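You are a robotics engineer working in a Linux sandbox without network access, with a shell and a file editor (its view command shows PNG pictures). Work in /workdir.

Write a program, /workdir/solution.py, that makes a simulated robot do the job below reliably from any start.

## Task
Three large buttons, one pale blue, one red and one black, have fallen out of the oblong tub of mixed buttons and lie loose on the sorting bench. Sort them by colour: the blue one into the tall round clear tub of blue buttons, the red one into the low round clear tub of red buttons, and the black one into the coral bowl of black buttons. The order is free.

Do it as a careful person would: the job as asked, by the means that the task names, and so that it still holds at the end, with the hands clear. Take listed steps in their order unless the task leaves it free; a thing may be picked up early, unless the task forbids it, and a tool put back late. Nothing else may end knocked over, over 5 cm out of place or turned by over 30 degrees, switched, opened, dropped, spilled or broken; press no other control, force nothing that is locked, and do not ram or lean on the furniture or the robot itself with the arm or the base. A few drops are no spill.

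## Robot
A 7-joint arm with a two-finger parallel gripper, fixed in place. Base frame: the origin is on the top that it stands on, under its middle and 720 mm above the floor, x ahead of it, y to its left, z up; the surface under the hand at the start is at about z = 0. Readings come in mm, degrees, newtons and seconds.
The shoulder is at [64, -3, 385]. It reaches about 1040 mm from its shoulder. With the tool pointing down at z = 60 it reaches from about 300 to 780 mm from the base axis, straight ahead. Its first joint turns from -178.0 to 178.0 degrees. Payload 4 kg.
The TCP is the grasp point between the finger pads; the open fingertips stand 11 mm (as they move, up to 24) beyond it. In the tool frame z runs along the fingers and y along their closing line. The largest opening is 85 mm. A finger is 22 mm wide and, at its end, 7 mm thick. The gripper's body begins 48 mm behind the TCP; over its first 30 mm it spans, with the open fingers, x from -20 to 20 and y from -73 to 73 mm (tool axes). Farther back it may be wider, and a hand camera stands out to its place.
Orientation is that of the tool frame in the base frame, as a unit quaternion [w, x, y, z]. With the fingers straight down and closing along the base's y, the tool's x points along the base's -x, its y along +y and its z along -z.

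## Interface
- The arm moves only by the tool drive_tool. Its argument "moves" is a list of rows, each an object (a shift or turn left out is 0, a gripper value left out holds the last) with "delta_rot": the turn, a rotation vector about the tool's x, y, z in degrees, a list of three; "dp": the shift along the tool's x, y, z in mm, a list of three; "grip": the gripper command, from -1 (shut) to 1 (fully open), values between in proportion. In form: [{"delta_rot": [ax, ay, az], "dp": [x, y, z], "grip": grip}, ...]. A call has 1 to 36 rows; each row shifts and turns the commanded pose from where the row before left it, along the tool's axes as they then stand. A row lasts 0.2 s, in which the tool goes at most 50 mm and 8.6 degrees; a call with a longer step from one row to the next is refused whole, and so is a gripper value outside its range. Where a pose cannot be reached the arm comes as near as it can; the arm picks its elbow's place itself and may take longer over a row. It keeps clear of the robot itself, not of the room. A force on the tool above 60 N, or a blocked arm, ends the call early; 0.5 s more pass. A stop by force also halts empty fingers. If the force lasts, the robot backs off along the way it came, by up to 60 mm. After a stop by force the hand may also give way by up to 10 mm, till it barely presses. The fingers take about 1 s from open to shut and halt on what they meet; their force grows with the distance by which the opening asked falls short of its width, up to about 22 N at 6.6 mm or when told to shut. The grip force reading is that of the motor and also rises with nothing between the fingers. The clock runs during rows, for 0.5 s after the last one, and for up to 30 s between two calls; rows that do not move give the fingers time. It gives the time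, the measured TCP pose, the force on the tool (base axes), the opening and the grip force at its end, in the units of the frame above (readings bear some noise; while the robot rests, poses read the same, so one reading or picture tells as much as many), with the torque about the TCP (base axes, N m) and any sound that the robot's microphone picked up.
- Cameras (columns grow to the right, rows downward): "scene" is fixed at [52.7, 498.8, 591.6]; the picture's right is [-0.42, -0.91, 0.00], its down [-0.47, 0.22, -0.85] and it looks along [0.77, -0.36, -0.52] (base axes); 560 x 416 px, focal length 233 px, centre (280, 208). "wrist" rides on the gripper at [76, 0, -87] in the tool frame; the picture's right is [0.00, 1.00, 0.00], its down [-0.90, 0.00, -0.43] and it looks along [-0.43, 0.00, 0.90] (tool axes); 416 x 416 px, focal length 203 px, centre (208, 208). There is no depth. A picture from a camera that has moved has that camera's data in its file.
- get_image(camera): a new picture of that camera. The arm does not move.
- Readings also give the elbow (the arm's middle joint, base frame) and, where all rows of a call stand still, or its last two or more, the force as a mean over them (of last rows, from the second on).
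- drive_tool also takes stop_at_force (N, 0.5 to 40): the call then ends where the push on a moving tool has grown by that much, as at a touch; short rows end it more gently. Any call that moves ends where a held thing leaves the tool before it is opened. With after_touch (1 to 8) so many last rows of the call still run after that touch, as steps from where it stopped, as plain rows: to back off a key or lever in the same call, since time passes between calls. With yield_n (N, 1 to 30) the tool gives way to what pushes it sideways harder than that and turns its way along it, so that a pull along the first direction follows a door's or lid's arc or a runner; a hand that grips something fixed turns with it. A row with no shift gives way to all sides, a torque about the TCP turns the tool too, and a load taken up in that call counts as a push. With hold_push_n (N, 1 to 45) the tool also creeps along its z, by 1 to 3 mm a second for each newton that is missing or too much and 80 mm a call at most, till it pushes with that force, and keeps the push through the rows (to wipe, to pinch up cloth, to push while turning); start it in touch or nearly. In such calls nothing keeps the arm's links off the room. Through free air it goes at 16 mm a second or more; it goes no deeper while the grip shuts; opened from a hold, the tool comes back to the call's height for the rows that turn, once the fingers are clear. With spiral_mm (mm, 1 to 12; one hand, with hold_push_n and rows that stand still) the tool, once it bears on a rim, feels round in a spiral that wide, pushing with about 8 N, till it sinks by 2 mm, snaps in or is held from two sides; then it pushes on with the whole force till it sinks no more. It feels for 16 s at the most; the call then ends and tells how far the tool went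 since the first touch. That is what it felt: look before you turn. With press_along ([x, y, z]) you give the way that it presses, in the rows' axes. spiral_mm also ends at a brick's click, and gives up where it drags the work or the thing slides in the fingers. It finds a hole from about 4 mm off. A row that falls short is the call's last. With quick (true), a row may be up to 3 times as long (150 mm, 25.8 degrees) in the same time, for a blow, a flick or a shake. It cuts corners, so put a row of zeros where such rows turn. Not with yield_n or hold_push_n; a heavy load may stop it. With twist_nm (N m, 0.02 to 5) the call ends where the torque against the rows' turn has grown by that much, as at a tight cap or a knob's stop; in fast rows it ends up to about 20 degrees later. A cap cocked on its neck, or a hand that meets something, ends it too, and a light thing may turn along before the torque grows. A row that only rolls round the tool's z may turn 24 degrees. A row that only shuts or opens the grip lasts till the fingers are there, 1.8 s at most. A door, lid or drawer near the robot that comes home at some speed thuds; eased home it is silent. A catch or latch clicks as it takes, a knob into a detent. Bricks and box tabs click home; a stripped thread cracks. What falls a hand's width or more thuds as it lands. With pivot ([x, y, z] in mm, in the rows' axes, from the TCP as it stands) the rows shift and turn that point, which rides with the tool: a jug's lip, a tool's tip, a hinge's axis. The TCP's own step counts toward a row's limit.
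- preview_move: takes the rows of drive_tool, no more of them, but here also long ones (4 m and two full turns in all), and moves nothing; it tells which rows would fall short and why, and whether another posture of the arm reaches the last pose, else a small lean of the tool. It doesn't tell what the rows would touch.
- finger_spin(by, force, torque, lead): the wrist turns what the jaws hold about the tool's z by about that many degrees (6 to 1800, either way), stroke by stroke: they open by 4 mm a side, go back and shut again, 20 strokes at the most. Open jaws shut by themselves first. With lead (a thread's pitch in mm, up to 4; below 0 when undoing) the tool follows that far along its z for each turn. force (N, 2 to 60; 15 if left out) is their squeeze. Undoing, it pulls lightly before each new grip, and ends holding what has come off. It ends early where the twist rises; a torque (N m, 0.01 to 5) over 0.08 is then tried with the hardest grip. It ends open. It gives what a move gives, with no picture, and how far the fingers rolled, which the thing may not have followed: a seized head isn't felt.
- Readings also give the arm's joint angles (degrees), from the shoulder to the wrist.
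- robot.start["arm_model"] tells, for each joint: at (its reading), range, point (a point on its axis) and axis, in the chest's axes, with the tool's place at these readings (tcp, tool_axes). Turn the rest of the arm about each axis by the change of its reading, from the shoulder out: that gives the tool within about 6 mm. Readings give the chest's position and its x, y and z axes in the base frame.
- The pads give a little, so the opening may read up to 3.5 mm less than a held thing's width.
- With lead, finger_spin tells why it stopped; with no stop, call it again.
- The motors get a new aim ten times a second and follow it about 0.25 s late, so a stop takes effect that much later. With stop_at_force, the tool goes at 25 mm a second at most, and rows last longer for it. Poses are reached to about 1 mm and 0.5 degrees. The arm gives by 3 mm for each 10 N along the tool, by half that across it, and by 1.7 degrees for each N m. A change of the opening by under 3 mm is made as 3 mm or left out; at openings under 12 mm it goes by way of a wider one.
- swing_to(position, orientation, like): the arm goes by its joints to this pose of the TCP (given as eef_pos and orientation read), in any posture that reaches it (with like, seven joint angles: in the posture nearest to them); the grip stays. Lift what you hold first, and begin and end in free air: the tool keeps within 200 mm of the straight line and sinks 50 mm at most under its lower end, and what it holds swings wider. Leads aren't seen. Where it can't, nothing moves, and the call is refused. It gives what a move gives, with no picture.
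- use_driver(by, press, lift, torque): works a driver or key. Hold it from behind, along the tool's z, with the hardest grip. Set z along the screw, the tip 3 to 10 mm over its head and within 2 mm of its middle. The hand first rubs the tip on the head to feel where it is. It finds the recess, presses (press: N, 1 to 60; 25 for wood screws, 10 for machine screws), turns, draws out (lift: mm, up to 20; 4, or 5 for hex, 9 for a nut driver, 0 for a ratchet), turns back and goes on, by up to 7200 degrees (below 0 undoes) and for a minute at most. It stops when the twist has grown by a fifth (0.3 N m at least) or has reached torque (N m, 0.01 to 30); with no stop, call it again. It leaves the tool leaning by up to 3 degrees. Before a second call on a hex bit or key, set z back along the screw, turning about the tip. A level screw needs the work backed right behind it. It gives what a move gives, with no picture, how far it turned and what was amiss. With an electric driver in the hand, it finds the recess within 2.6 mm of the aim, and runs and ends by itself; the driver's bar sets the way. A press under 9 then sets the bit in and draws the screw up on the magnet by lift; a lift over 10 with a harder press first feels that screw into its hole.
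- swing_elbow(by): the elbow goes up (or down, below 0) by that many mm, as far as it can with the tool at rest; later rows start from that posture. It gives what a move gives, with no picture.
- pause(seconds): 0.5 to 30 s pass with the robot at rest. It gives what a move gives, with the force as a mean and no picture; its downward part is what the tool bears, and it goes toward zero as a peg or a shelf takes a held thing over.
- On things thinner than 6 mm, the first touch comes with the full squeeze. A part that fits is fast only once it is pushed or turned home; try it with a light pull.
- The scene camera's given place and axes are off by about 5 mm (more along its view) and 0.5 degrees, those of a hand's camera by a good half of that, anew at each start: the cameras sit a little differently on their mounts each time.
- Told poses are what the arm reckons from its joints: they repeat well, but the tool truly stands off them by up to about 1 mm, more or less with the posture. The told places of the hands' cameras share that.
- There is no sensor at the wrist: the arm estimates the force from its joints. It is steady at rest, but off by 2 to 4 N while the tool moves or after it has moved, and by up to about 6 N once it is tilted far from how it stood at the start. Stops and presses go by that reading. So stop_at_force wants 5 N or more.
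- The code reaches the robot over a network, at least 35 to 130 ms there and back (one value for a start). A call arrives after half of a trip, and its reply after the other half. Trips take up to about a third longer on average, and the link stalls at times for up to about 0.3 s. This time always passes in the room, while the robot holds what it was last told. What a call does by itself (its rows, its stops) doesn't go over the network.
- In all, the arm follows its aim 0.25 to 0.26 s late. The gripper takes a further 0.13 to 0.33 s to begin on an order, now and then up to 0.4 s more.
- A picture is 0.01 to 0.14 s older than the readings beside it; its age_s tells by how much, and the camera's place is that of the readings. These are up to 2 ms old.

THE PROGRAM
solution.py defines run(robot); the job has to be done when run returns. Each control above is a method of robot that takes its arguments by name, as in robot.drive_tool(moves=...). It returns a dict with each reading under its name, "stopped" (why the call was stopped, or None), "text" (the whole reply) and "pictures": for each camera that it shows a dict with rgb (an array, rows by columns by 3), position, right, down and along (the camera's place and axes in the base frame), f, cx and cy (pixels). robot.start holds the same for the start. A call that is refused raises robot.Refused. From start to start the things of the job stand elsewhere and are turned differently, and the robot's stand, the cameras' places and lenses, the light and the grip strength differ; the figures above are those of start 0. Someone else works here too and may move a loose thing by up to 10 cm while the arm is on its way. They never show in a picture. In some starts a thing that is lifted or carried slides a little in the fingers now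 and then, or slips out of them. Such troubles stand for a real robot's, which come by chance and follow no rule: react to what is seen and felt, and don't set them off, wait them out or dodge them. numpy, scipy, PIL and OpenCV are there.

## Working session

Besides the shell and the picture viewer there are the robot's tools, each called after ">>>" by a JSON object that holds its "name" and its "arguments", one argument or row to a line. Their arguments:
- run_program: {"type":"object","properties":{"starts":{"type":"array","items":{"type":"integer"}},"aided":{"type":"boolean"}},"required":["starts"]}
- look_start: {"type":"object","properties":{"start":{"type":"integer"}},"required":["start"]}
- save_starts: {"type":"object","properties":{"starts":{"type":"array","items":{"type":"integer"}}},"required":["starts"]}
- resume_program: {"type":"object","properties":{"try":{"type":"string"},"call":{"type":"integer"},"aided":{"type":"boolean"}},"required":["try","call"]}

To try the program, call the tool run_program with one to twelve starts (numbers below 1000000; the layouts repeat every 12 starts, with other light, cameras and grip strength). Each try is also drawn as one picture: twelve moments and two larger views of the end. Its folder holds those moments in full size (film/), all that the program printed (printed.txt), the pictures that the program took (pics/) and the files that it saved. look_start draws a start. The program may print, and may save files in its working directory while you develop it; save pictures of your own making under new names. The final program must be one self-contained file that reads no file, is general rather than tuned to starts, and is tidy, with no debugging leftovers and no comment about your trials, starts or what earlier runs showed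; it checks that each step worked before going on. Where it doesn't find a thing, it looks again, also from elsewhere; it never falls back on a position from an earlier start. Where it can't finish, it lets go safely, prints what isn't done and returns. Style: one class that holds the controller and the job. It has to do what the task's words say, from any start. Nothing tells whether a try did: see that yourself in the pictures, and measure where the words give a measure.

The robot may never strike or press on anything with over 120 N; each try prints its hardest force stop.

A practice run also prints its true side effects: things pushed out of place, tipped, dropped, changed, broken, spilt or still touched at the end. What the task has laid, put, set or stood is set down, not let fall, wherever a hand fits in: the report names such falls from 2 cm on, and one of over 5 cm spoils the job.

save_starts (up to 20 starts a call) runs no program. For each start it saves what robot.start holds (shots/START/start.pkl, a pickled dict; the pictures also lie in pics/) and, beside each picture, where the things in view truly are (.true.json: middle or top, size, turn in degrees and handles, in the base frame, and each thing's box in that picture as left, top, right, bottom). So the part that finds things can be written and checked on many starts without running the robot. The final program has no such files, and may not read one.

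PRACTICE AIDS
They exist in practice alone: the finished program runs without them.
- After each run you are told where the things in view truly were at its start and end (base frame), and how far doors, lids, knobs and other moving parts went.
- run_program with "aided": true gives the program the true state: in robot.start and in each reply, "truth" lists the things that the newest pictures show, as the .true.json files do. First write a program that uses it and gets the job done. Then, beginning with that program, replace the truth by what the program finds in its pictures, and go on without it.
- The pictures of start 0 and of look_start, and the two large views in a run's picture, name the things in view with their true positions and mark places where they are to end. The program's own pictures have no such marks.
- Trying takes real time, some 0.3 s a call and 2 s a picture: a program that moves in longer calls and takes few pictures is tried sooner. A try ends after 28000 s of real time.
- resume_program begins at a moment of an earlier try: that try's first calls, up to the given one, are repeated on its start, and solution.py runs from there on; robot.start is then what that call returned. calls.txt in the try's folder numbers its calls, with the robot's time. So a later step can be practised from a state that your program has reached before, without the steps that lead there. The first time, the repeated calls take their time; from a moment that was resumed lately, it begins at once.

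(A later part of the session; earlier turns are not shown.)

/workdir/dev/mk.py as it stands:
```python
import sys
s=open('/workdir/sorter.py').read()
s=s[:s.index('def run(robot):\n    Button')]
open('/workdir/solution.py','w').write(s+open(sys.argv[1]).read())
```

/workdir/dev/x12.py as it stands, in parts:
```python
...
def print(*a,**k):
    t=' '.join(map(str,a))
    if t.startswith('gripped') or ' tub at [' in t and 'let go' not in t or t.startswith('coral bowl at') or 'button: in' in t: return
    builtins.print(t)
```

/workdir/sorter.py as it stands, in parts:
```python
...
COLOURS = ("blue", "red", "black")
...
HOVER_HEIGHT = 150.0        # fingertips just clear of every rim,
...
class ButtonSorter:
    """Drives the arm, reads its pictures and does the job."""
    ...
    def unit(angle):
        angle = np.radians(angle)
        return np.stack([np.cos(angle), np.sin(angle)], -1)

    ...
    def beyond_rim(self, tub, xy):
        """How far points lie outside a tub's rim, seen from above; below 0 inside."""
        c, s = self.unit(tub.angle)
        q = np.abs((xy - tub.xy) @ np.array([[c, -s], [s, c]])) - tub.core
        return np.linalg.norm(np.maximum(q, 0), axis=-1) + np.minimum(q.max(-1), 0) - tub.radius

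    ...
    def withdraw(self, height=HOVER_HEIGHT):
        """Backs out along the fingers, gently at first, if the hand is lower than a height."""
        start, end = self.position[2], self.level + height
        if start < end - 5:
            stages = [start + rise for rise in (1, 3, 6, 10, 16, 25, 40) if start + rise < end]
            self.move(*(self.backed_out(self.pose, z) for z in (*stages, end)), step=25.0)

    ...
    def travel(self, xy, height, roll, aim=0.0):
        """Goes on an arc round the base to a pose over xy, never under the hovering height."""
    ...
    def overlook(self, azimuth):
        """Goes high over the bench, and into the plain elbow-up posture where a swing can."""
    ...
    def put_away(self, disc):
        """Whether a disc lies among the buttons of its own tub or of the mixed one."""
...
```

>>> {"name": "run_program", "arguments": {
  "starts": [106,107,108,109,110,111]
}}

```text
start 106: the program ran to its end; ended at 252 s after 131 calls; force stops 0; side effects: none; picture: runs/034_start106/film.png
truly, at the start (base frame, mm): extra large blue button middle [509.0, 371.0, 2.0], turned -37.0 degrees; tall clear tub middle [677.0, 28.0, 53.0], turned -135.0 degrees; extra large red button middle [379.0, 235.0, 2.0], turned -9.0 degrees; low clear tub middle [581.0, -91.0, 30.0], turned -135.0 degrees; extra large black button middle [465.0, 233.0, 2.0], turned 92.0 degrees; coral bowl middle [462.0, -194.0, 43.0], turned -135.0 degrees; oblong clear tub middle [453.0, 30.0, 34.0], turned -137.0 degrees; cut-out transfer middle [292.0, -166.0, 5.0], its own corners [[290.0, -129.0, 4.0], [256.0, -164.0, 6.0], [306.0, -188.0, 4.0], [314.0, -179.0, 4.0]], 100% lying open; oblong transfer offcut middle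 [264.0, -161.0, 5.0], its own corners [[271.0, -132.0, 4.0], [236.0, -170.0, 4.0], [256.0, -190.0, 4.0], [292.0, -152.0, 4.0]], 100% lying open; pointed transfer offcut middle [266.0, -210.0, 4.0], its own corners [[262.0, -192.0, 4.0], [262.0, -192.0, 4.0], [265.0, -226.0, 4.0], [281.0, -214.0, 4.0]], 100% lying open
truly, at the end (base frame, mm): extra large blue button middle [679.0, 29.0, 14.0], turned -70.0 degrees; tall clear tub middle [677.0, 28.0, 53.0], turned -135.0 degrees; extra large red button middle [583.0, -102.0, 13.0], turned -25.0 degrees; low clear tub middle [581.0, -91.0, 30.0], turned -135.0 degrees; extra large black button middle [463.0, -196.0, 31.0], turned 158.0 degrees; coral bowl middle [462.0, -194.0, 43.0], turned -135.0 degrees; oblong clear tub middle [453.0, 30.0, 34.0], turned -137.0 degrees; small blue button middle [671.0, 5.0, 9.0], turned -124.0 degrees; small blue button middle [656.0, 60.0, 9.0], turned -127.0 degrees; small blue button middle [685.0, 0.0, 9.0], turned -70.0 degrees; small blue button middle [694.0, 11.0, 9.0], turned -78.0 degrees; small blue button middle [698.0, 35.0, 12.0], turned -82.0 degrees; small blue button middle [702.0, 22.0, 12.0], turned -130.0 degrees; small blue button middle [695.0, 52.0, 12.0], turned -107.0 degrees; yellow paper scrap middle [613.0, 126.0, 4.0], its own corners [[609.0, 135.0, 4.0], [605.0, 120.0, 4.0], [617.0, 117.0, 4.0], [621.0, 131.0, 4.0]], 100% lying open; small blue button middle [712.0, 33.0, 12.0], turned -114.0 degrees
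truly, parts that move: spiral notebook cover turns from 0 (shut) to 178 (open) degrees: -0 at the start, -0 to -0 on the way, -0 at the end; large catalogue cover turns from 0 (shut) to 178 (open) degrees: -0 at the start, -0 to -0 on the way, -0 at the end
tall tub at [677.  29.]
low tub at [580. -89.]
coral bowl at [ 457. -194.]
oblong tub at [447.  30.]
blue disc at [509 371   4], quality 0.95
gripped on ground at 0.0, opening 19.2
the blue button left the fingers at [510. 292.  60.]; looking for it
blue disc at [510 326   3], quality 0.97
gripped on ground at 0.2, opening 19.5
let go in the tall tub at [677.6  29.1  43.9]
red disc at [379 235   2], quality 0.92
gripped on ground at 0.1, opening 19.2
the red button left the fingers at [251. -30.  60.]; looking for it
red disc at [239 -14   3], quality 0.92
gripped on ground at 0.1, opening 19.8
let go in the low tub at [580.1 -89.4  42.9]
black disc at [465 234   1], quality 0.87
gripped on ground at 0.1, opening 19.8
let go in the coral bowl at [ 461.4 -193.8   60.1]
blue button: in the tall tub
red button: in the low tub
black button: in the coral bowl

start 107: the program ran to its end; ended at 201 s after 103 calls; force stops 0; side effects: none; picture: runs/034_start107/film.png
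truly, at the start (base frame, mm): extra large blue button middle [445.0, 377.0, 2.0], turned -118.0 degrees; tall clear tub middle [642.0, -7.0, 53.0], turned -135.0 degrees; extra large red button middle [319.0, 274.0, 2.0], turned -159.0 degrees; low clear tub middle [545.0, -126.0, 30.0], turned -135.0 degrees; extra large black button middle [508.0, 245.0, 2.0], turned -46.0 degrees; coral bowl middle [427.0, -229.0, 43.0], turned -135.0 degrees; peach lid middle [615.0, 202.0, 12.0], turned -135.0 degrees; yellow paper scrap middle [578.0, 91.0, 4.0], its own corners [[574.0, 99.0, 4.0], [570.0, 85.0, 4.0], [581.0, 82.0, 4.0], [585.0, 96.0, 4.0]], 100% lying open; yellow paper scrap middle [593.0, 54.0, 4.0], its own corners [[598.0, 63.0, 4.0], [584.0, 57.0, 4.0], [589.0, 46.0, 4.0], [603.0, 52.0, 4.0]], 100% lying open; oblong clear tub middle [417.0, -6.0, 34.0], turned -137.0 degrees; black ink brochure middle [754.0, 117.0, 5.0], its own corners [[732.0, 261.0, 4.0], [609.0, 107.0, 4.0], [777.0, -28.0, 5.0], [900.0, 127.0, 5.0]], 100% lying open
truly, at the end (base frame, mm): extra large blue button middle [642.0, -7.0, 14.0], turned -169.0 degrees; tall clear tub middle [642.0, -7.0, 53.0], turned -135.0 degrees; extra large red button middle [548.0, -120.0, 14.0], turned 132.0 degrees; low clear tub middle [545.0, -126.0, 30.0], turned -135.0 degrees; extra large black button middle [425.0, -232.0, 31.0], turned 2.0 degrees; coral bowl middle [427.0, -229.0, 43.0], turned -135.0 degrees; oblong clear tub middle [417.0, -6.0, 34.0], turned -137.0 degrees; small blue button middle [663.0, 0.0, 12.0], turned -82.0 degrees; small blue button middle [666.0, -13.0, 12.0], turned -130.0 degrees; yellow paper scrap middle [578.0, 91.0, 4.0], its own corners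 [[574.0, 99.0, 4.0], [570.0, 85.0, 4.0], [581.0, 82.0, 4.0], [585.0, 96.0, 4.0]], 100% lying open; small blue button middle [673.0, -28.0, 9.0], turned -134.0 degrees; lilac paper scrap middle [615.0, -176.0, 4.0], its own corners [[619.0, -167.0, 4.0], [605.0, -175.0, 4.0], [611.0, -185.0, 4.0], [625.0, -177.0, 4.0]], 100% lying open; peach lid middle [615.0, 202.0, 12.0], turned -135.0 degrees; small clear bag middle [589.0, -228.0, 7.0]; yellow paper strip middle [740.0, 143.0, 7.0], its own corners [[761.0, 153.0, 6.0], [717.0, 139.0, 7.0], [719.0, 134.0, 7.0], [763.0, 148.0, 5.0]], 100% lying open; black ink brochure middle [754.0, 117.0, 5.0], its own corners [[732.0, 261.0, 4.0], [609.0, 107.0, 4.0], [777.0, -28.0, 5.0], [900.0, 127.0, 5.0]], 100% lying open
truly, parts that move: spiral notebook cover turns from 0 (shut) to 178 (open) degrees: -0 at the start, -0 to -0 on the way, -0 at the end
tall tub at [642.  -4.]
low tub at [ 545. -123.]
coral bowl at [ 428. -228.]
oblong tub at [408.  -3.]
blue disc at [445 376   4], quality 0.96
gripped on ground at 0.1, opening 19.5
let go in the tall tub at [642.3  -6.5  43.3]
red disc at [319 273   3], quality 0.96
gripped on ground at 0.0, opening 20.1
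let go in the low tub at [ 543.9 -125.5   43.3]
black disc at [508 245   2], quality 0.88
gripped on ground at 0.0, opening 20.1
let go in the coral bowl at [ 425.1 -229.8   59.4]
blue button: in the tall tub
red button: in the low tub
black button: in the coral bowl

start 108: the program ran to its end; ended at 193 s after 99 calls; force stops 0; side effects: none; picture: runs/034_start108/film.png
truly, at the start (base frame, mm): extra large blue button middle [537.0, 401.0, 2.0], turned -155.0 degrees; tall clear tub middle [607.0, 28.0, 53.0], turned -135.0 degrees; extra large red button middle [332.0, 233.0, 2.0], turned -135.0 degrees; low clear tub middle [510.0, -90.0, 30.0], turned -135.0 degrees; extra large black button middle [399.0, 228.0, 2.0], turned -37.0 degrees; coral bowl middle [391.0, -194.0, 43.0], turned -135.0 degrees; peach lid middle [580.0, 238.0, 12.0], turned -135.0 degrees
truly, at the end (base frame, mm): extra large blue button middle [599.0, 26.0, 12.0], turned 167.0 degrees; tall clear tub middle [607.0, 28.0, 53.0], turned -135.0 degrees; extra large red button middle [509.0, -84.0, 14.0], turned -141.0 degrees; low clear tub middle [510.0, -90.0, 30.0], turned -135.0 degrees; coral bowl middle [391.0, -194.0, 43.0], turned -135.0 degrees; small blue button middle [611.0, 15.0, 9.0], turned -50.0 degrees; yellow paper scrap middle [558.0, 90.0, 4.0], its own corners [[562.0, 98.0, 4.0], [549.0, 92.0, 4.0], [554.0, 81.0, 4.0], [567.0, 88.0, 4.0]], 100% lying open; oblong clear tub middle [382.0, 30.0, 34.0], turned -137.0 degrees; yellow paper scrap middle [542.0, 126.0, 4.0], its own corners [[538.0, 135.0, 4.0], [534.0, 120.0, 4.0], [546.0, 117.0, 4.0], [550.0, 132.0, 4.0]], 100% lying open; lilac paper scrap middle [580.0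, -141.0, 4.0], its own corners [[584.0, -132.0, 4.0], [570.0, -140.0, 4.0], [576.0, -150.0, 4.0], [590.0, -142.0, 4.0]], 100% lying open; small clear bag middle [554.0, -193.0, 7.0]; pale grey paper scrap middle [623.0, -173.0, 4.0], its own corners [[619.0, -165.0, 4.0], [615.0, -179.0, 4.0], [627.0, -182.0, 4.0], [631.0, -168.0, 4.0]], 100% lying open; peach lid middle [580.0, 238.0, 12.0], turned -135.0 degrees; black ink brochure middle [719.0, 152.0, 5.0], its own corners [[697.0, 297.0, 4.0], [573.0, 142.0, 4.0], [741.0, 8.0, 5.0], [865.0, 163.0, 5.0]], 100% lying open; brown roll tail middle [725.0, -214.0, 40.0], its own corners [[728.0, -248.0, 6.0], [701.0, -212.0, 50.0], [699.0, -202.0, 73.0], [719.0, -253.0, 29.0]], 20% lying open; lemon paper scrap middle [687.0, -182.0, 4.0], its own corners [[683.0, -173.0, 4.0], [677.0, -181.0, 4.0], [692.0, -191.0, 4.0], [698.0, -183.0, 4.0]], 100% lying open
truly, parts that move: spiral notebook cover turns from 0 (shut) to 178 (open) degrees: -0 at the start, -0 to -0 on the way, -0 at the end
tall tub at [609.  29.]
low tub at [515. -95.]
coral bowl at [ 391. -196.]
oblong tub at [376.  29.]
blue disc at [537 400   4], quality 0.99
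gripped on ground at 0.1, opening 19.2
let go in the tall tub at [606.7  27.2  43.8]
red disc at [332 233   4], quality 0.89
gripped on ground at -0.0, opening 20.0
let go in the low tub at [509.4 -90.8  43.8]
black disc at [398 228   3], quality 0.85
gripped on ground at -0.3, opening 19.6
let go in the coral bowl at [ 389.9 -194.2   59.4]
blue button: in the tall tub
red button: in the low tub
black button: in the coral bowl

start 109: the program ran to its end; ended at 234 s after 117 calls; force stops 0; side effects: none; picture: runs/034_start109/film.png
truly, at the start (base frame, mm): extra large blue button middle [564.0, 348.0, 2.0], turned -38.0 degrees; tall clear tub middle [677.0, 28.0, 53.0], turned -135.0 degrees; extra large red button middle [431.0, 224.0, 2.0], turned 173.0 degrees; low clear tub middle [581.0, -90.0, 30.0], turned -135.0 degrees; extra large black button middle [496.0, 233.0, 2.0], turned 180.0 degrees; coral bowl middle [462.0, -194.0, 43.0], turned -135.0 degrees; oblong clear tub middle [453.0, 30.0, 34.0], turned -137.0 degrees; yellow paper scrap middle [613.0, 126.0, 4.0], its own corners [[609.0, 135.0, 4.0], [605.0, 120.0, 4.0], [617.0, 117.0, 4.0], [621.0, 132.0, 4.0]], 100% lying open; yellow paper scrap middle [629.0, 90.0, 4.0], its own corners [[633.0, 98.0, 4.0], [620.0, 92.0, 4.0], [625.0, 81.0, 4.0], [638.0, 88.0, 4.0]], 100% lying open; peach lid middle [650.0, 238.0, 12.0], turned -135.0 degrees; yellow paper strip middle [775.0, 179.0, 7.0], its own corners [[796.0, 188.0, 6.0], [753.0, 175.0, 7.0], [754.0, 170.0, 7.0], [798.0, 183.0, 5.0]], 100% lying open; lilac paper scrap middle [650.0, -141.0, 4.0], its own corners [[654.0, -132.0, 4.0], [640.0, -140.0, 4.0], [646.0, -150.0, 4.0], [660.0, -142.0, 4.0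]], 100% lying open; black ink brochure middle [790.0, 152.0, 5.0], its own corners [[767.0, 297.0, 4.0], [644.0, 142.0, 4.0], [812.0, 8.0, 5.0], [936.0, 163.0, 5.0]], 100% lying open; small clear bag middle [625.0, -193.0, 7.0]
truly, at the end (base frame, mm): extra large blue button middle [707.0, -6.0, 12.0], turned 118.0 degrees; tall clear tub middle [677.0, 28.0, 53.0], turned -135.0 degrees; extra large red button middle [582.0, -84.0, 14.0], turned 51.0 degrees; low clear tub middle [581.0, -90.0, 30.0], turned -135.0 degrees; extra large black button middle [464.0, -197.0, 31.0], turned 177.0 degrees; coral bowl middle [462.0, -194.0, 43.0], turned -135.0 degrees; oblong clear tub middle [453.0, 30.0, 34.0], turned -137.0 degrees; small blue button middle [659.0, 46.0, 9.0], turned -79.0 degrees; small blue button middle [671.0, 5.0, 9.0], turned -124.0 degrees; small blue button middle [656.0, 60.0, 9.0], turned -127.0 degrees; small blue button middle [677.0, 28.0, 9.0], turned -73.0 degrees; small blue button middle [681.0, 46.0, 12.0], turned -117.0 degrees; small blue button middle [681.0, 15.0, 9.0], turned -50.0 degrees; small blue button middle [678.0, 58.0, 12.0], turned -100.0 degrees; small blue button middle [691.0, 25.0, 9.0], turned -58.0 degrees; small blue button middle [694.0, 11.0, 9.0], turned -78.0 degrees
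truly, parts that move: small catalogue cover turns from 0 (shut) to 178 (open) degrees: -0 at the start, -0 to -0 on the way, -0 at the end; spiral notebook cover turns from 0 (shut) to 178 (open) degrees: -0 at the start, -0 to -0 on the way, -0 at the end
tall tub at [682.  27.]
low tub at [583. -93.]
coral bowl at [ 463. -197.]
oblong tub at [459.  30.]
blue disc at [564 348   4], quality 0.95
gripped on ground at -0.1, opening 19.5
the blue button left the fingers at [677.  29.  55.]; looking for it
it fell over the tall tub and lies nowhere round it
red disc at [431 224   3], quality 0.89
gripped on ground at 0.2, opening 19.5
let go in the low tub at [580.6 -89.6  44. ]
black disc at [496 233   3], quality 0.93
gripped on ground at 0.2, opening 19.1
let go in the coral bowl at [ 462.  -193.9   60. ]
blue button: in the tall tub
red button: in the low tub
black button: in the coral bowl

start 110: the program ran to its end; ended at 205 s after 100 calls; force stops 0; side effects: none; picture: runs/034_start110/film.png
truly, at the start (base frame, mm): extra large blue button middle [547.0, 309.0, 2.0], turned 42.0 degrees; tall clear tub middle [677.0, 28.0, 53.0], turned -135.0 degrees; extra large red button middle [437.0, 207.0, 2.0], turned 114.0 degrees; low clear tub middle [581.0, -90.0, 30.0], turned -135.0 degrees; extra large black button middle [578.0, 198.0, 6.0], turned 9.0 degrees; coral bowl middle [462.0, -194.0, 43.0], turned -135.0 degrees; oblong clear tub middle [453.0, 30.0, 34.0], turned -137.0 degrees; peach lid middle [650.0, 238.0, 12.0], turned -135.0 degrees
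truly, at the end (base frame, mm): extra large blue button middle [668.0, 26.0, 12.0], turned 11.0 degrees; tall clear tub middle [677.0, 28.0, 53.0], turned -135.0 degrees; extra large red button middle [581.0, -85.0, 14.0], turned 92.0 degrees; low clear tub middle [581.0, -90.0, 30.0], turned -135.0 degrees; extra large black button middle [460.0, -195.0, 31.0], turned -168.0 degrees; coral bowl middle [462.0, -194.0, 43.0], turned -135.0 degrees; oblong clear tub middle [453.0, 30.0, 34.0], turned -137.0 degrees; small blue button middle [671.0, 5.0, 9.0], turned -124.0 degrees; small blue button middle [656.0, 60.0, 9.0], turned -127.0 degrees; small blue button middle [691.0, 25.0, 9.0], turned -58.0 degrees; small blue button middle [694.0, 11.0, 9.0], turned -78.0 degrees; small blue button middle [689.0, 67.0, 12.0], turned -54.0 degrees; yellow paper scrap middle [613.0, 126.0, 4.0], its own corners [[609.0, 135.0, 4.0], [605.0, 120.0, 4.0], [617.0, 117.0, 4.0], [621.0, 132.0, 4.0]], 100% lying open; small blue button middle [708.0, 8.0, 9.0], turned -134.0 degrees; small blue button middle [712.0, 33.0, 12.0], turned -114.0 degrees; small blue button middle [716.0, 18.0, 12.0], turned -52.0 degrees
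truly, parts that move: small catalogue cover turns from 0 (shut) to 178 (open) degrees: -0 at the start, -0 to -0 on the way, -0 at the end; spiral notebook cover turns from 0 (shut) to 178 (open) degrees: -0 at the start, -0 to -0 on the way, -0 at the end; large catalogue cover turns from 0 (shut) to 178 (open) degrees: -0 at the start, -0 to -0 on the way, -0 at the end
tall tub at [673.  28.]
low tub at [577. -88.]
coral bowl at [ 456. -193.]
oblong tub at [448.  31.]
blue disc at [546 309   4], quality 0.99
gripped on ground at -0.1, opening 19.6
let go in the tall tub at [676.4  27.7  43.7]
red disc at [437 207   5], quality 0.96
gripped on ground at -0.1, opening 19.9
let go in the low tub at [580.8 -90.8  42.6]
black disc at [578 198   8], quality 0.92
gripped on ground at 4.0, opening 19.6
let go in the coral bowl at [ 460.7 -194.2   59.2]
blue button: in the tall tub
red button: in the low tub
black button: in the coral bowl

start 111: the program ran to its end; ended at 199 s after 99 calls; force stops 0; side effects: none; picture: runs/034_start111/film.png
truly, at the start (base frame, mm): extra large blue button middle [426.0, 372.0, 2.0], turned -82.0 degrees; tall clear tub middle [677.0, 28.0, 53.0], turned -135.0 degrees; extra large red button middle [377.0, 294.0, 2.0], turned 14.0 degrees; low clear tub middle [581.0, -90.0, 30.0], turned -135.0 degrees; extra large black button middle [501.0, 274.0, 2.0], turned 70.0 degrees; coral bowl middle [462.0, -194.0, 43.0], turned -135.0 degrees; letter backing sheet middle [509.0, -328.0, 5.0], its own corners [[564.0, -289.0, 5.0], [443.0, -318.0, 4.0], [454.0, -366.0, 4.0], [576.0, -338.0, 5.0]], 100% lying open; cut-out letter middle [574.0, -299.0, 6.0], its own corners [[586.0, -280.0, 7.0],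 [557.0, -286.0, 4.0], [563.0, -318.0, 4.0], [592.0, -312.0, 7.0]], 100% lying open; yellow note middle [307.0, -361.0, 6.0], its own corners [[291.0, -325.0, 5.0], [271.0, -377.0, 8.0], [323.0, -397.0, 9.0], [343.0, -345.0, 7.0]], 100% lying open; small clear bag middle [625.0, -193.0, 7.0]; pointed transfer offcut middle [266.0, -210.0, 4.0], its own corners [[262.0, -192.0, 4.0], [262.0, -192.0, 4.0], [265.0, -226.0, 4.0], [282.0, -214.0, 4.0]], 100% lying open; cut-out transfer middle [292.0, -165.0, 5.0], its own corners [[290.0, -129.0, 4.0], [256.0, -164.0, 6.0], [306.0, -188.0, 4.0], [314.0, -179.0, 4.0]], 100% lying open; sticker backing scrap middle [639.0, -409.0, 5.0], its own corners [[640.0, -385.0, 4.0], [616.0, -417.0, 4.0], [637.0, -433.0, 4.0], [661.0, -401.0, 4.0]], 100% lying open; torn-off sticker strip middle [688.0, -347.0, 18.0], its own corners [[681.0, -337.0, 4.0], [767.0, -315.0, 4.0], [767.0, -315.0, 31.0], [681.0, -337.0, 31.0]], 15% lying open; white sticker roll middle [694.0, -288.0, 17.0], turned -135.0 degrees; oblong transfer offcut middle [264.0, -161.0, 5.0], its own corners [[271.0, -132.0, 4.0], [236.0, -170.0, 4.0], [256.0, -189.0, 4.0], [292.0, -151.0, 4.0]], 100% lying open
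truly, at the end (base frame, mm): extra large blue button middle [678.0, 29.0, 14.0], turned -131.0 degrees; tall clear tub middle [677.0, 28.0, 53.0], turned -135.0 degrees; extra large red button middle [581.0, -83.0, 14.0], turned -38.0 degrees; low clear tub middle [581.0, -90.0, 30.0], turned -135.0 degrees; extra large black button middle [457.0, -197.0, 31.0], turned 131.0 degrees; coral bowl middle [462.0, -194.0, 43.0], turned -135.0 degrees; oblong clear tub middle [453.0, 30.0, 34.0], turned -137.0 degrees; small blue button middle [678.0, 56.0, 12.0], turned -100.0 degrees; small blue button middle [694.0, 11.0, 9.0], turned -78.0 degrees; small blue button middle [698.0, 36.0, 12.0], turned -82.0 degrees; small blue button middle [702.0, 22.0, 12.0], turned -130.0 degrees; small blue button middle [698.0, -2.0, 9.0], turned -61.0 degrees; small blue button middle [689.0, 67.0, 12.0], turned -54.0 degrees; yellow paper scrap middle [613.0, 126.0, 4.0], its own corners [[609.0, 135.0, 4.0], [605.0, 120.0, 4.0], [617.0, 117.0, 4.0], [621.0, 132.0, 4.0]], 100% lying open; small blue button middle [708.0, 8.0, 9.0], turned -134.0 degrees; small blue button middle [712.0, 33.0, 12.0], turned -114.0 degrees
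truly, parts that move: spiral notebook cover turns from 0 (shut) to 178 (open) degrees: -0 at the start, -0 to -0 on the way, -0 at the end; small catalogue cover turns from 0 (shut) to 178 (open) degrees: -0 at the start, -0 to -0 on the way, -0 at the end; large catalogue cover turns from 0 (shut) to 178 (open) degrees: -0 at the start, -0 to -0 on the way, -0 at the end
tall tub at [677.  27.]
low tub at [581. -91.]
coral bowl at [ 457. -195.]
oblong tub at [452.  31.]
blue disc at [425 372   4], quality 1.00
gripped on ground at 0.0, opening 19.5
let go in the tall tub at [678.3  29.   44.2]
red disc at [377 294   5], quality 0.97
gripped on ground at 0.0, opening 20.1
let go in the low tub at [579.7 -89.5  43.9]
black disc at [501 274   4], quality 0.90
gripped on ground at -0.1, opening 19.5
let go in the coral bowl at [ 461.3 -194.5   59.1]
blue button: in the tall tub
red button: in the low tub
black button: in the coral bowl
```

```bash
cd /workdir && cat > dev/x13.py <<'EOF'
def run(robot):
    robot.start['pictures']=robot.get_image(camera='wrist')['pictures']; s=ButtonSorter(robot)
    seen={}
    for az in (-28,0,15):
        s.overlook(az)
        for t in robot.get_image(camera='wrist')['truth']:
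            if 'extra large' in t['name']: seen[t['name']]=t['centre']
        if len(seen)==3: break
    print(seen)
EOF
python3 dev/mk.py dev/x13.py
```

```text
(no output)
```

>>> {"name": "resume_program", "arguments": {
  "try": "034_start108",
  "call": 99,
  "aided": true
}}

```text
start 108: the program ran to its end; ended at 195 s after 3 calls; force stops 0; side effects: none; picture: runs/035_start108/film.png
truly, at the start (base frame, mm): extra large blue button middle [537.0, 401.0, 2.0], turned -155.0 degrees; tall clear tub middle [607.0, 28.0, 53.0], turned -135.0 degrees; extra large red button middle [332.0, 233.0, 2.0], turned -135.0 degrees; low clear tub middle [510.0, -90.0, 30.0], turned -135.0 degrees; extra large black button middle [399.0, 228.0, 2.0], turned -37.0 degrees; coral bowl middle [391.0, -194.0, 43.0], turned -135.0 degrees; peach lid middle [580.0, 238.0, 12.0], turned -135.0 degrees
truly, at the end (base frame, mm): extra large blue button middle [599.0, 26.0, 12.0], turned 167.0 degrees; tall clear tub middle [607.0, 28.0, 53.0], turned -135.0 degrees; extra large red button middle [509.0, -84.0, 14.0], turned -141.0 degrees; low clear tub middle [510.0, -90.0, 30.0], turned -135.0 degrees; extra large black button middle [390.0, -195.0, 32.0], turned 13.0 degrees; coral bowl middle [391.0, -194.0, 43.0], turned -135.0 degrees; small clear bag middle [554.0, -193.0, 7.0]; cut-out letter middle [504.0, -299.0, 6.0], its own corners [[515.0, -280.0, 7.0], [486.0, -286.0, 4.0], [492.0, -318.0, 4.0], [521.0, -312.0, 7.0]], 100% lying open; black roll tail middle [668.0, -275.0, 40.0], its own corners [[661.0, -254.0, 50.0], [693.0, -263.0, 6.0], [691.0, -252.0, 28.0], [651.0, -258.0, 73.0]], 19% lying open; white sticker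 roll middle [624.0, -288.0, 17.0], turned -135.0 degrees; letter backing sheet middle [439.0, -328.0, 5.0], its own corners [[494.0, -289.0, 5.0], [372.0, -318.0, 4.0], [383.0, -366.0, 4.0], [505.0, -338.0, 5.0]], 100% lying open; lilac paper scrap middle [580.0, -141.0, 4.0], its own corners [[584.0, -132.0, 4.0], [570.0, -140.0, 4.0], [576.0, -150.0, 4.0], [590.0, -142.0, 4.0]], 100% lying open; torn-off sticker strip middle [617.0, -347.0, 18.0], its own corners [[611.0, -337.0, 4.0], [696.0, -315.0, 4.0], [696.0, -315.0, 31.0], [611.0, -337.0, 31.0]], 15% lying open; pale grey paper scrap middle [623.0, -173.0, 4.0], its own corners [[619.0, -165.0, 4.0], [615.0, -179.0, 4.0], [627.0, -182.0, 4.0], [631.0, -168.0, 4.0]], 100% lying open; black sticker roll middle [674.0, -263.0, 17.0], turned -135.0 degrees; brown roll tail middle [725.0, -214.0, 40.0], its own corners [[728.0, -248.0, 6.0], [701.0, -212.0, 50.0], [699.0, -202.0, 73.0], [719.0, -253.0, 29.0]], 20% lying open
truly, parts that move: spiral notebook cover turns from 0 (shut) to 178 (open) degrees: -0 at the start, -0 to -0 on the way, -0 at the end
{'extra large blue button': [599.0, 26.0, 12.0], 'extra large red button': [509.0, -84.0, 14.0], 'extra large black button': [390.0, -195.0, 32.0]}
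```

```bash
cd /workdir && cat > dev/x14.py <<'EOF'
class X(ButtonSorter):
    """Fault injection: beliefs are shifted as if things had been moved."""
    def __init__(s,r):
        super().__init__(r); s.rng=np.random.default_rng(int(r.start['pictures']['wrist']['rgb'].sum())); s.done=set()
    def free_shift(s,xy):
        while True:
            d=s.unit(s.rng.uniform(0,360))*s.rng.uniform(60,100)
            if min(s.beyond_rim(t,xy+d) for t in s.tubs.values())>60: return d
    def survey(s):
        super().survey()
        for c in COLOURS:
            b=max((d for d in s.sightings if d.colour==c and not s.put_away(d)),key=lambda d:d.quality); d=s.free_shift(b.xy); at=b.xy.copy()
            for e in s.sightings:
                if np.linalg.norm(e.xy-at)<25: e.xy=e.xy+d
        s.tubs['red'].xy=s.tubs['red'].xy+[70,-60]
    def pick(s,b,f):
        if b.colour not in s.done:
            s.done.add(b.colour); d=s.free_shift(b.xy); b.xy=b.xy+d
            for v in b.views: v.xy=v.xy+d
            builtins.print('SHIFT',b.colour,d.round())
        return super().pick(b,f)
    def carry(s,c):
        super().carry(c)
        if s.holding and 'tub'+c not in s.done and c!='red':
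            s.done.add('tub'+c); s.withdraw(); d=s.unit(s.rng.uniform(0,360))*90; s.tubs[c].xy=s.tubs[c].xy+d
            s.travel(s.tubs[c].xy,HOVER_HEIGHT,s.roll); builtins.print('TUB SHIFT',c,d.round())
def run(robot): X(robot).run()
import builtins
def print(*a,**k):
    t=' '.join(map(str,a))
    if t.startswith('gripped') or ' tub at [' in t and 'let go' not in t or t.startswith('coral bowl at') or 'button: in' in t: return
    builtins.print(t)
EOF
python3 dev/mk.py dev/x14.py
```

```text
(no output)
```

>>> {"name": "run_program", "arguments": {
  "starts": [2,6,7],
  "aided": true
}}

```text
start 2: the program ran to its end; ended at 308 s after 163 calls; force stops 0; side effects: none; picture: runs/036_start2/film.png
truly, at the start (base frame, mm): extra large blue button middle [547.0, 309.0, 2.0], turned 42.0 degrees; tall clear tub middle [677.0, 28.0, 53.0], turned -135.0 degrees; extra large red button middle [437.0, 207.0, 2.0], turned 114.0 degrees; low clear tub middle [581.0, -90.0, 30.0], turned -135.0 degrees; extra large black button middle [578.0, 198.0, 6.0], turned 9.0 degrees; coral bowl middle [462.0, -194.0, 43.0], turned -135.0 degrees; oblong clear tub middle [453.0, 30.0, 34.0], turned -137.0 degrees; cut-out transfer middle [292.0, -165.0, 5.0], its own corners [[290.0, -129.0, 4.0], [256.0, -164.0, 6.0], [306.0, -188.0, 4.0], [314.0, -179.0, 4.0]], 100% lying open; oblong transfer offcut middle [264.0, -161.0, 5.0], its own corners [[271.0, -132.0, 4.0], [236.0, -170.0, 4.0], [256.0, -189.0, 4.0], [292.0, -151.0, 4.0]], 100% lying open
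truly, at the end (base frame, mm): extra large blue button middle [679.0, 29.0, 14.0], turned 48.0 degrees; tall clear tub middle [677.0, 28.0, 53.0], turned -135.0 degrees; extra large red button middle [577.0, -96.0, 14.0], turned 77.0 degrees; low clear tub middle [581.0, -90.0, 30.0], turned -135.0 degrees; extra large black button middle [461.0, -198.0, 31.0], turned -27.0 degrees; coral bowl middle [462.0, -194.0, 43.0], turned -135.0 degrees; oblong clear tub middle [453.0, 30.0, 34.0], turned -137.0 degrees; small blue button middle [698.0, 36.0, 12.0], turned -82.0 degrees; small blue button middle [702.0, 22.0, 12.0], turned -130.0 degrees; small blue button middle [695.0, 52.0, 12.0], turned -107.0 degrees; yellow paper scrap middle [613.0, 126.0, 4.0], its own corners [[609.0, 135.0, 4.0], [605.0, 120.0, 4.0], [617.0, 117.0, 4.0], [621.0, 132.0, 4.0]], 100% lying open; small blue button middle [708.0, 8.0, 9.0], turned -134.0 degrees; small blue button middle [712.0, 33.0, 12.0], turned -114.0 degrees; small blue button middle [710.0, 48.0, 12.0], turned -53.0 degrees; small blue button middle [716.0, 18.0, 12.0], turned -52.0 degrees; small blue button middle [705.0, 63.0, 12.0], turned -95.0 degrees
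truly, parts that move: spiral notebook cover turns from 0 (shut) to 178 (open) degrees: -0 at the start, -0 to -0 on the way, -0 at the end; small catalogue cover turns from 0 (shut) to 178 (open) degrees: -0 at the start, -0 to -0 on the way, -0 at the end; large catalogue cover turns from 0 (shut) to 178 (open) degrees: -0 at the start, -0 to -0 on the way, -0 at the end
blue disc at [547 309   4], quality 0.98
SHIFT blue [39. 49.]
the grip found no button (opening 0.0)
blue disc at [547 309   4], quality 0.99
TUB SHIFT blue [ 58. -69.]
let go in the tall tub at [677.9  28.5  43.7]
red disc at [437 207   4], quality 0.96
SHIFT red [13. 87.]
the grip found no button (opening 0.0)
red disc at [437 207   4], quality 0.96
let go in the low tub at [581.7 -90.4  43.7]
black disc at [578 198   7], quality 0.88
SHIFT black [24. 59.]
the grip found no button (opening 0.0)
black disc at [578 199   8], quality 0.90
TUB SHIFT black [89. 14.]
let go in the coral bowl at [ 462.1 -193.9   59.3]

start 6: the program ran to its end; ended at 282 s after 157 calls; force stops 0; side effects: none; picture: runs/036_start6/film.png
truly, at the start (base frame, mm): extra large blue button middle [327.0, -333.0, -6.0], turned 101.0 degrees; tall clear tub middle [501.0, 59.0, 45.0], turned 0.0 degrees; extra large red button middle [541.0, -365.0, -6.0], turned 29.0 degrees; low clear tub middle [654.0, 74.0, 22.0], turned 0.0 degrees; extra large black button middle [445.0, -193.0, -2.0], turned -27.0 degrees; coral bowl middle [811.0, 64.0, 35.0], turned 0.0 degrees
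truly, at the end (base frame, mm): extra large blue button middle [501.0, 61.0, 6.0], turned -79.0 degrees; tall clear tub middle [501.0, 59.0, 45.0], turned 0.0 degrees; extra large red button middle [649.0, 72.0, 6.0], turned 53.0 degrees; low clear tub middle [654.0, 74.0, 22.0], turned 0.0 degrees; extra large black button middle [812.0, 59.0, 24.0], turned -35.0 degrees; coral bowl middle [811.0, 64.0, 35.0], turned 0.0 degrees; oblong clear tub middle [659.0, -101.0, 26.0], turned -2.0 degrees; yellow paper scrap middle [478.0, -56.0, -4.0], its own corners [[474.0, -64.0, -4.0], [487.0, -57.0, -4.0], [481.0, -47.0, -4.0], [468.0, -54.0, -4.0]], 100% lying open; lilac paper scrap middle [640.0, 159.0, -4.0], its own corners [[631.0, 156.0, -4.0], [646.0, 152.0, -4.0], [649.0, 163.0, -4.0], [634.0, 167.0, -4.0]], 100% lying open; peach lid middle [372.0, -108.0, 4.0], turned 0.0 degrees; yellow paper strip middle [325.0, 22.0, -1.0], its own corners [[304.0, 30.0, -2.0], [344.0, 9.0, -1.0], [347.0, 13.0, -1.0], [306.0, 35.0, -3.0]], 100% lying open; black ink brochure middle [334.0, 51.0, -3.0], its own corners [[248.0, -67.0, -4.0], [444.0, -45.0, -4.0], [420.0, 169.0, -3.0], [224.0, 147.0, -3.0]], 100% lying open; small clear bag middle [695.0, 178.0, -1.0]; pale grey paper scrap middle [632.0, 213.0, -4.0], its own corners [[629.0, 205.0, -4.0], [641.0, 212.0, -4.0], [635.0, 222.0, -4.0], [623.0, 215.0, -4.0]], 100% lying open
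truly, parts that move: spiral notebook cover turns from 0 (shut) to 178 (open) degrees: -0 at the start, -0 to -0 on the way, -0 at the end
blue disc at [ 327 -332    4], quality 0.99
SHIFT blue [-21. -71.]
the grip found no button (opening 0.0)
blue disc at [ 327 -332    4], quality 1.00
TUB SHIFT blue [-88.  20.]
let go in the tall tub at [500.7  58.8  35.4]
red disc at [ 541 -364   -3], quality 0.87
SHIFT red [60. 38.]
the grip found no button (opening 0.0)
red disc at [ 541 -365   -3], quality 0.91
let go in the low tub at [653.8  76.2  36.4]
black disc at [ 445 -193   -2], quality 0.95
SHIFT black [-72. -29.]
the grip found no button (opening 0.0)
black disc at [ 445 -193   -2], quality 0.92
TUB SHIFT black [ 51. -74.]
let go in the coral bowl at [809.   64.7  52.6]

start 7: the program ran to its end; ended at 376 s after 197 calls; force stops 0; side effects: none; picture: runs/036_start7/film.png
truly, at the start (base frame, mm): extra large blue button middle [546.0, 375.0, 2.0], turned 148.0 degrees; tall clear tub middle [642.0, 64.0, 53.0], turned -135.0 degrees; extra large red button middle [327.0, 346.0, 2.0], turned -119.0 degrees; low clear tub middle [545.0, -55.0, 30.0], turned -135.0 degrees; extra large black button middle [466.0, 274.0, 2.0], turned 101.0 degrees; coral bowl middle [427.0, -159.0, 43.0], turned -135.0 degrees; cut-out letter middle [539.0, -264.0, 6.0], its own corners [[550.0, -245.0, 7.0], [521.0, -251.0, 4.0], [527.0, -282.0, 4.0], [557.0, -276.0, 7.0]], 100% lying open; letter backing sheet middle [474.0, -293.0, 5.0], its own corners [[529.0, -254.0, 5.0], [407.0, -282.0, 4.0], [419.0, -331.0, 4.0], [540.0, -303.0, 5.0]], 100% lying open; small clear bag middle [589.0, -158.0, 7.0]; white sticker roll middle [659.0, -253.0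, 17.0], turned -135.0 degrees; torn-off sticker strip middle [652.0, -311.0, 18.0], its own corners [[646.0, -302.0, 4.0], [732.0, -279.0, 4.0], [732.0, -279.0, 31.0], [646.0, -302.0, 31.0]], 15% lying open; black roll tail middle [704.0, -239.0, 40.0], its own corners [[696.0, -219.0, 50.0], [729.0, -227.0, 6.0], [726.0, -217.0, 28.0], [686.0, -223.0, 73.0]], 19% lying open; sticker backing scrap middle [603.0, -374.0, 5.0], its own corners [[604.0, -350.0, 4.0], [580.0, -382.0, 4.0], [602.0, -398.0, 4.0], [626.0, -366.0, 4.0]], 100% lying open; lilac paper scrap middle [615.0, -105.0, 4.0], its own corners [[619.0, -96.0, 4.0], [605.0, -104.0, 4.0], [611.0, -115.0, 4.0], [625.0, -107.0, 4.0]], 100% lying open; black sticker roll middle [709.0, -227.0, 17.0], turned -135.0 degrees; yellow note middle [272.0, -326.0, 6.0], its own corners [[256.0, -290.0, 5.0], [236.0, -342.0, 8.0], [288.0, -362.0, 9.0], [308.0, -309.0, 7.0]], 100% lying open
truly, at the end (base frame, mm): extra large blue button middle [643.0, 64.0, 14.0], turned -10.0 degrees; tall clear tub middle [642.0, 64.0, 53.0], turned -135.0 degrees; extra large red button middle [545.0, -48.0, 14.0], turned -126.0 degrees; low clear tub middle [545.0, -55.0, 30.0], turned -135.0 degrees; extra large black button middle [397.0, -145.0, 29.0], turned 129.0 degrees; coral bowl middle [427.0, -159.0, 43.0], turned -135.0 degrees; oblong clear tub middle [417.0, 65.0, 34.0], turned -137.0 degrees; small blue button middle [624.0, 81.0, 9.0], turned -79.0 degrees; small blue button middle [663.0, 33.0, 9.0], turned -61.0 degrees; small blue button middle [659.0, 46.0, 9.0], turned -78.0 degrees; small blue button middle [643.0, 91.0, 12.0], turned -100.0 degrees; small blue button middle [663.0, 71.0, 12.0], turned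 -82.0 degrees; small blue button middle [673.0, 43.0, 9.0], turned -134.0 degrees; small blue button middle [639.0, 105.0, 12.0], turned -69.0 degrees; small blue button middle [681.0, 53.0, 12.0], turned -52.0 degrees; lilac paper scrap middle [615.0, -105.0, 4.0], its own corners [[619.0, -96.0, 4.0], [605.0, -104.0, 4.0], [611.0, -115.0, 4.0], [625.0, -107.0, 4.0]], 100% lying open
truly, parts that move: spiral notebook cover turns from 0 (shut) to 178 (open) degrees: -0 at the start, -0 to -0 on the way, -0 at the end; small catalogue cover turns from 0 (shut) to 178 (open) degrees: -0 at the start, -0 to -0 on the way, -0 at the end
blue disc at [547 375   4], quality 0.97
SHIFT blue [-79.  54.]
the grip found no button (opening 0.0)
blue disc at [547 375   4], quality 0.95
TUB SHIFT blue [ 48. -76.]
let go in the tall tub at [643.3  63.9  43. ]
red disc at [328 346   7], quality 0.97
SHIFT red [  8. -61.]
the grip found no button (opening 0.0)
red disc at [328 346   5], quality 0.93
the red button left the fingers at [287. 182.  59.]; looking for it
red disc at [326 203   5], quality 0.86
the red button left the fingers at [ 302. -257.   58.]; looking for it
red disc at [ 361 -321    9], quality 0.88
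let go in the low tub at [545.  -54.6  43.8]
black disc at [466 274   5], quality 0.89
SHIFT black [53. 42.]
the grip found no button (opening 0.0)
black disc at [466 274   5], quality 0.88
TUB SHIFT black [89.  9.]
the black button left the fingers at [ 425. -158.  150.]; looking for it
it fell over the coral bowl and lies nowhere round it
```

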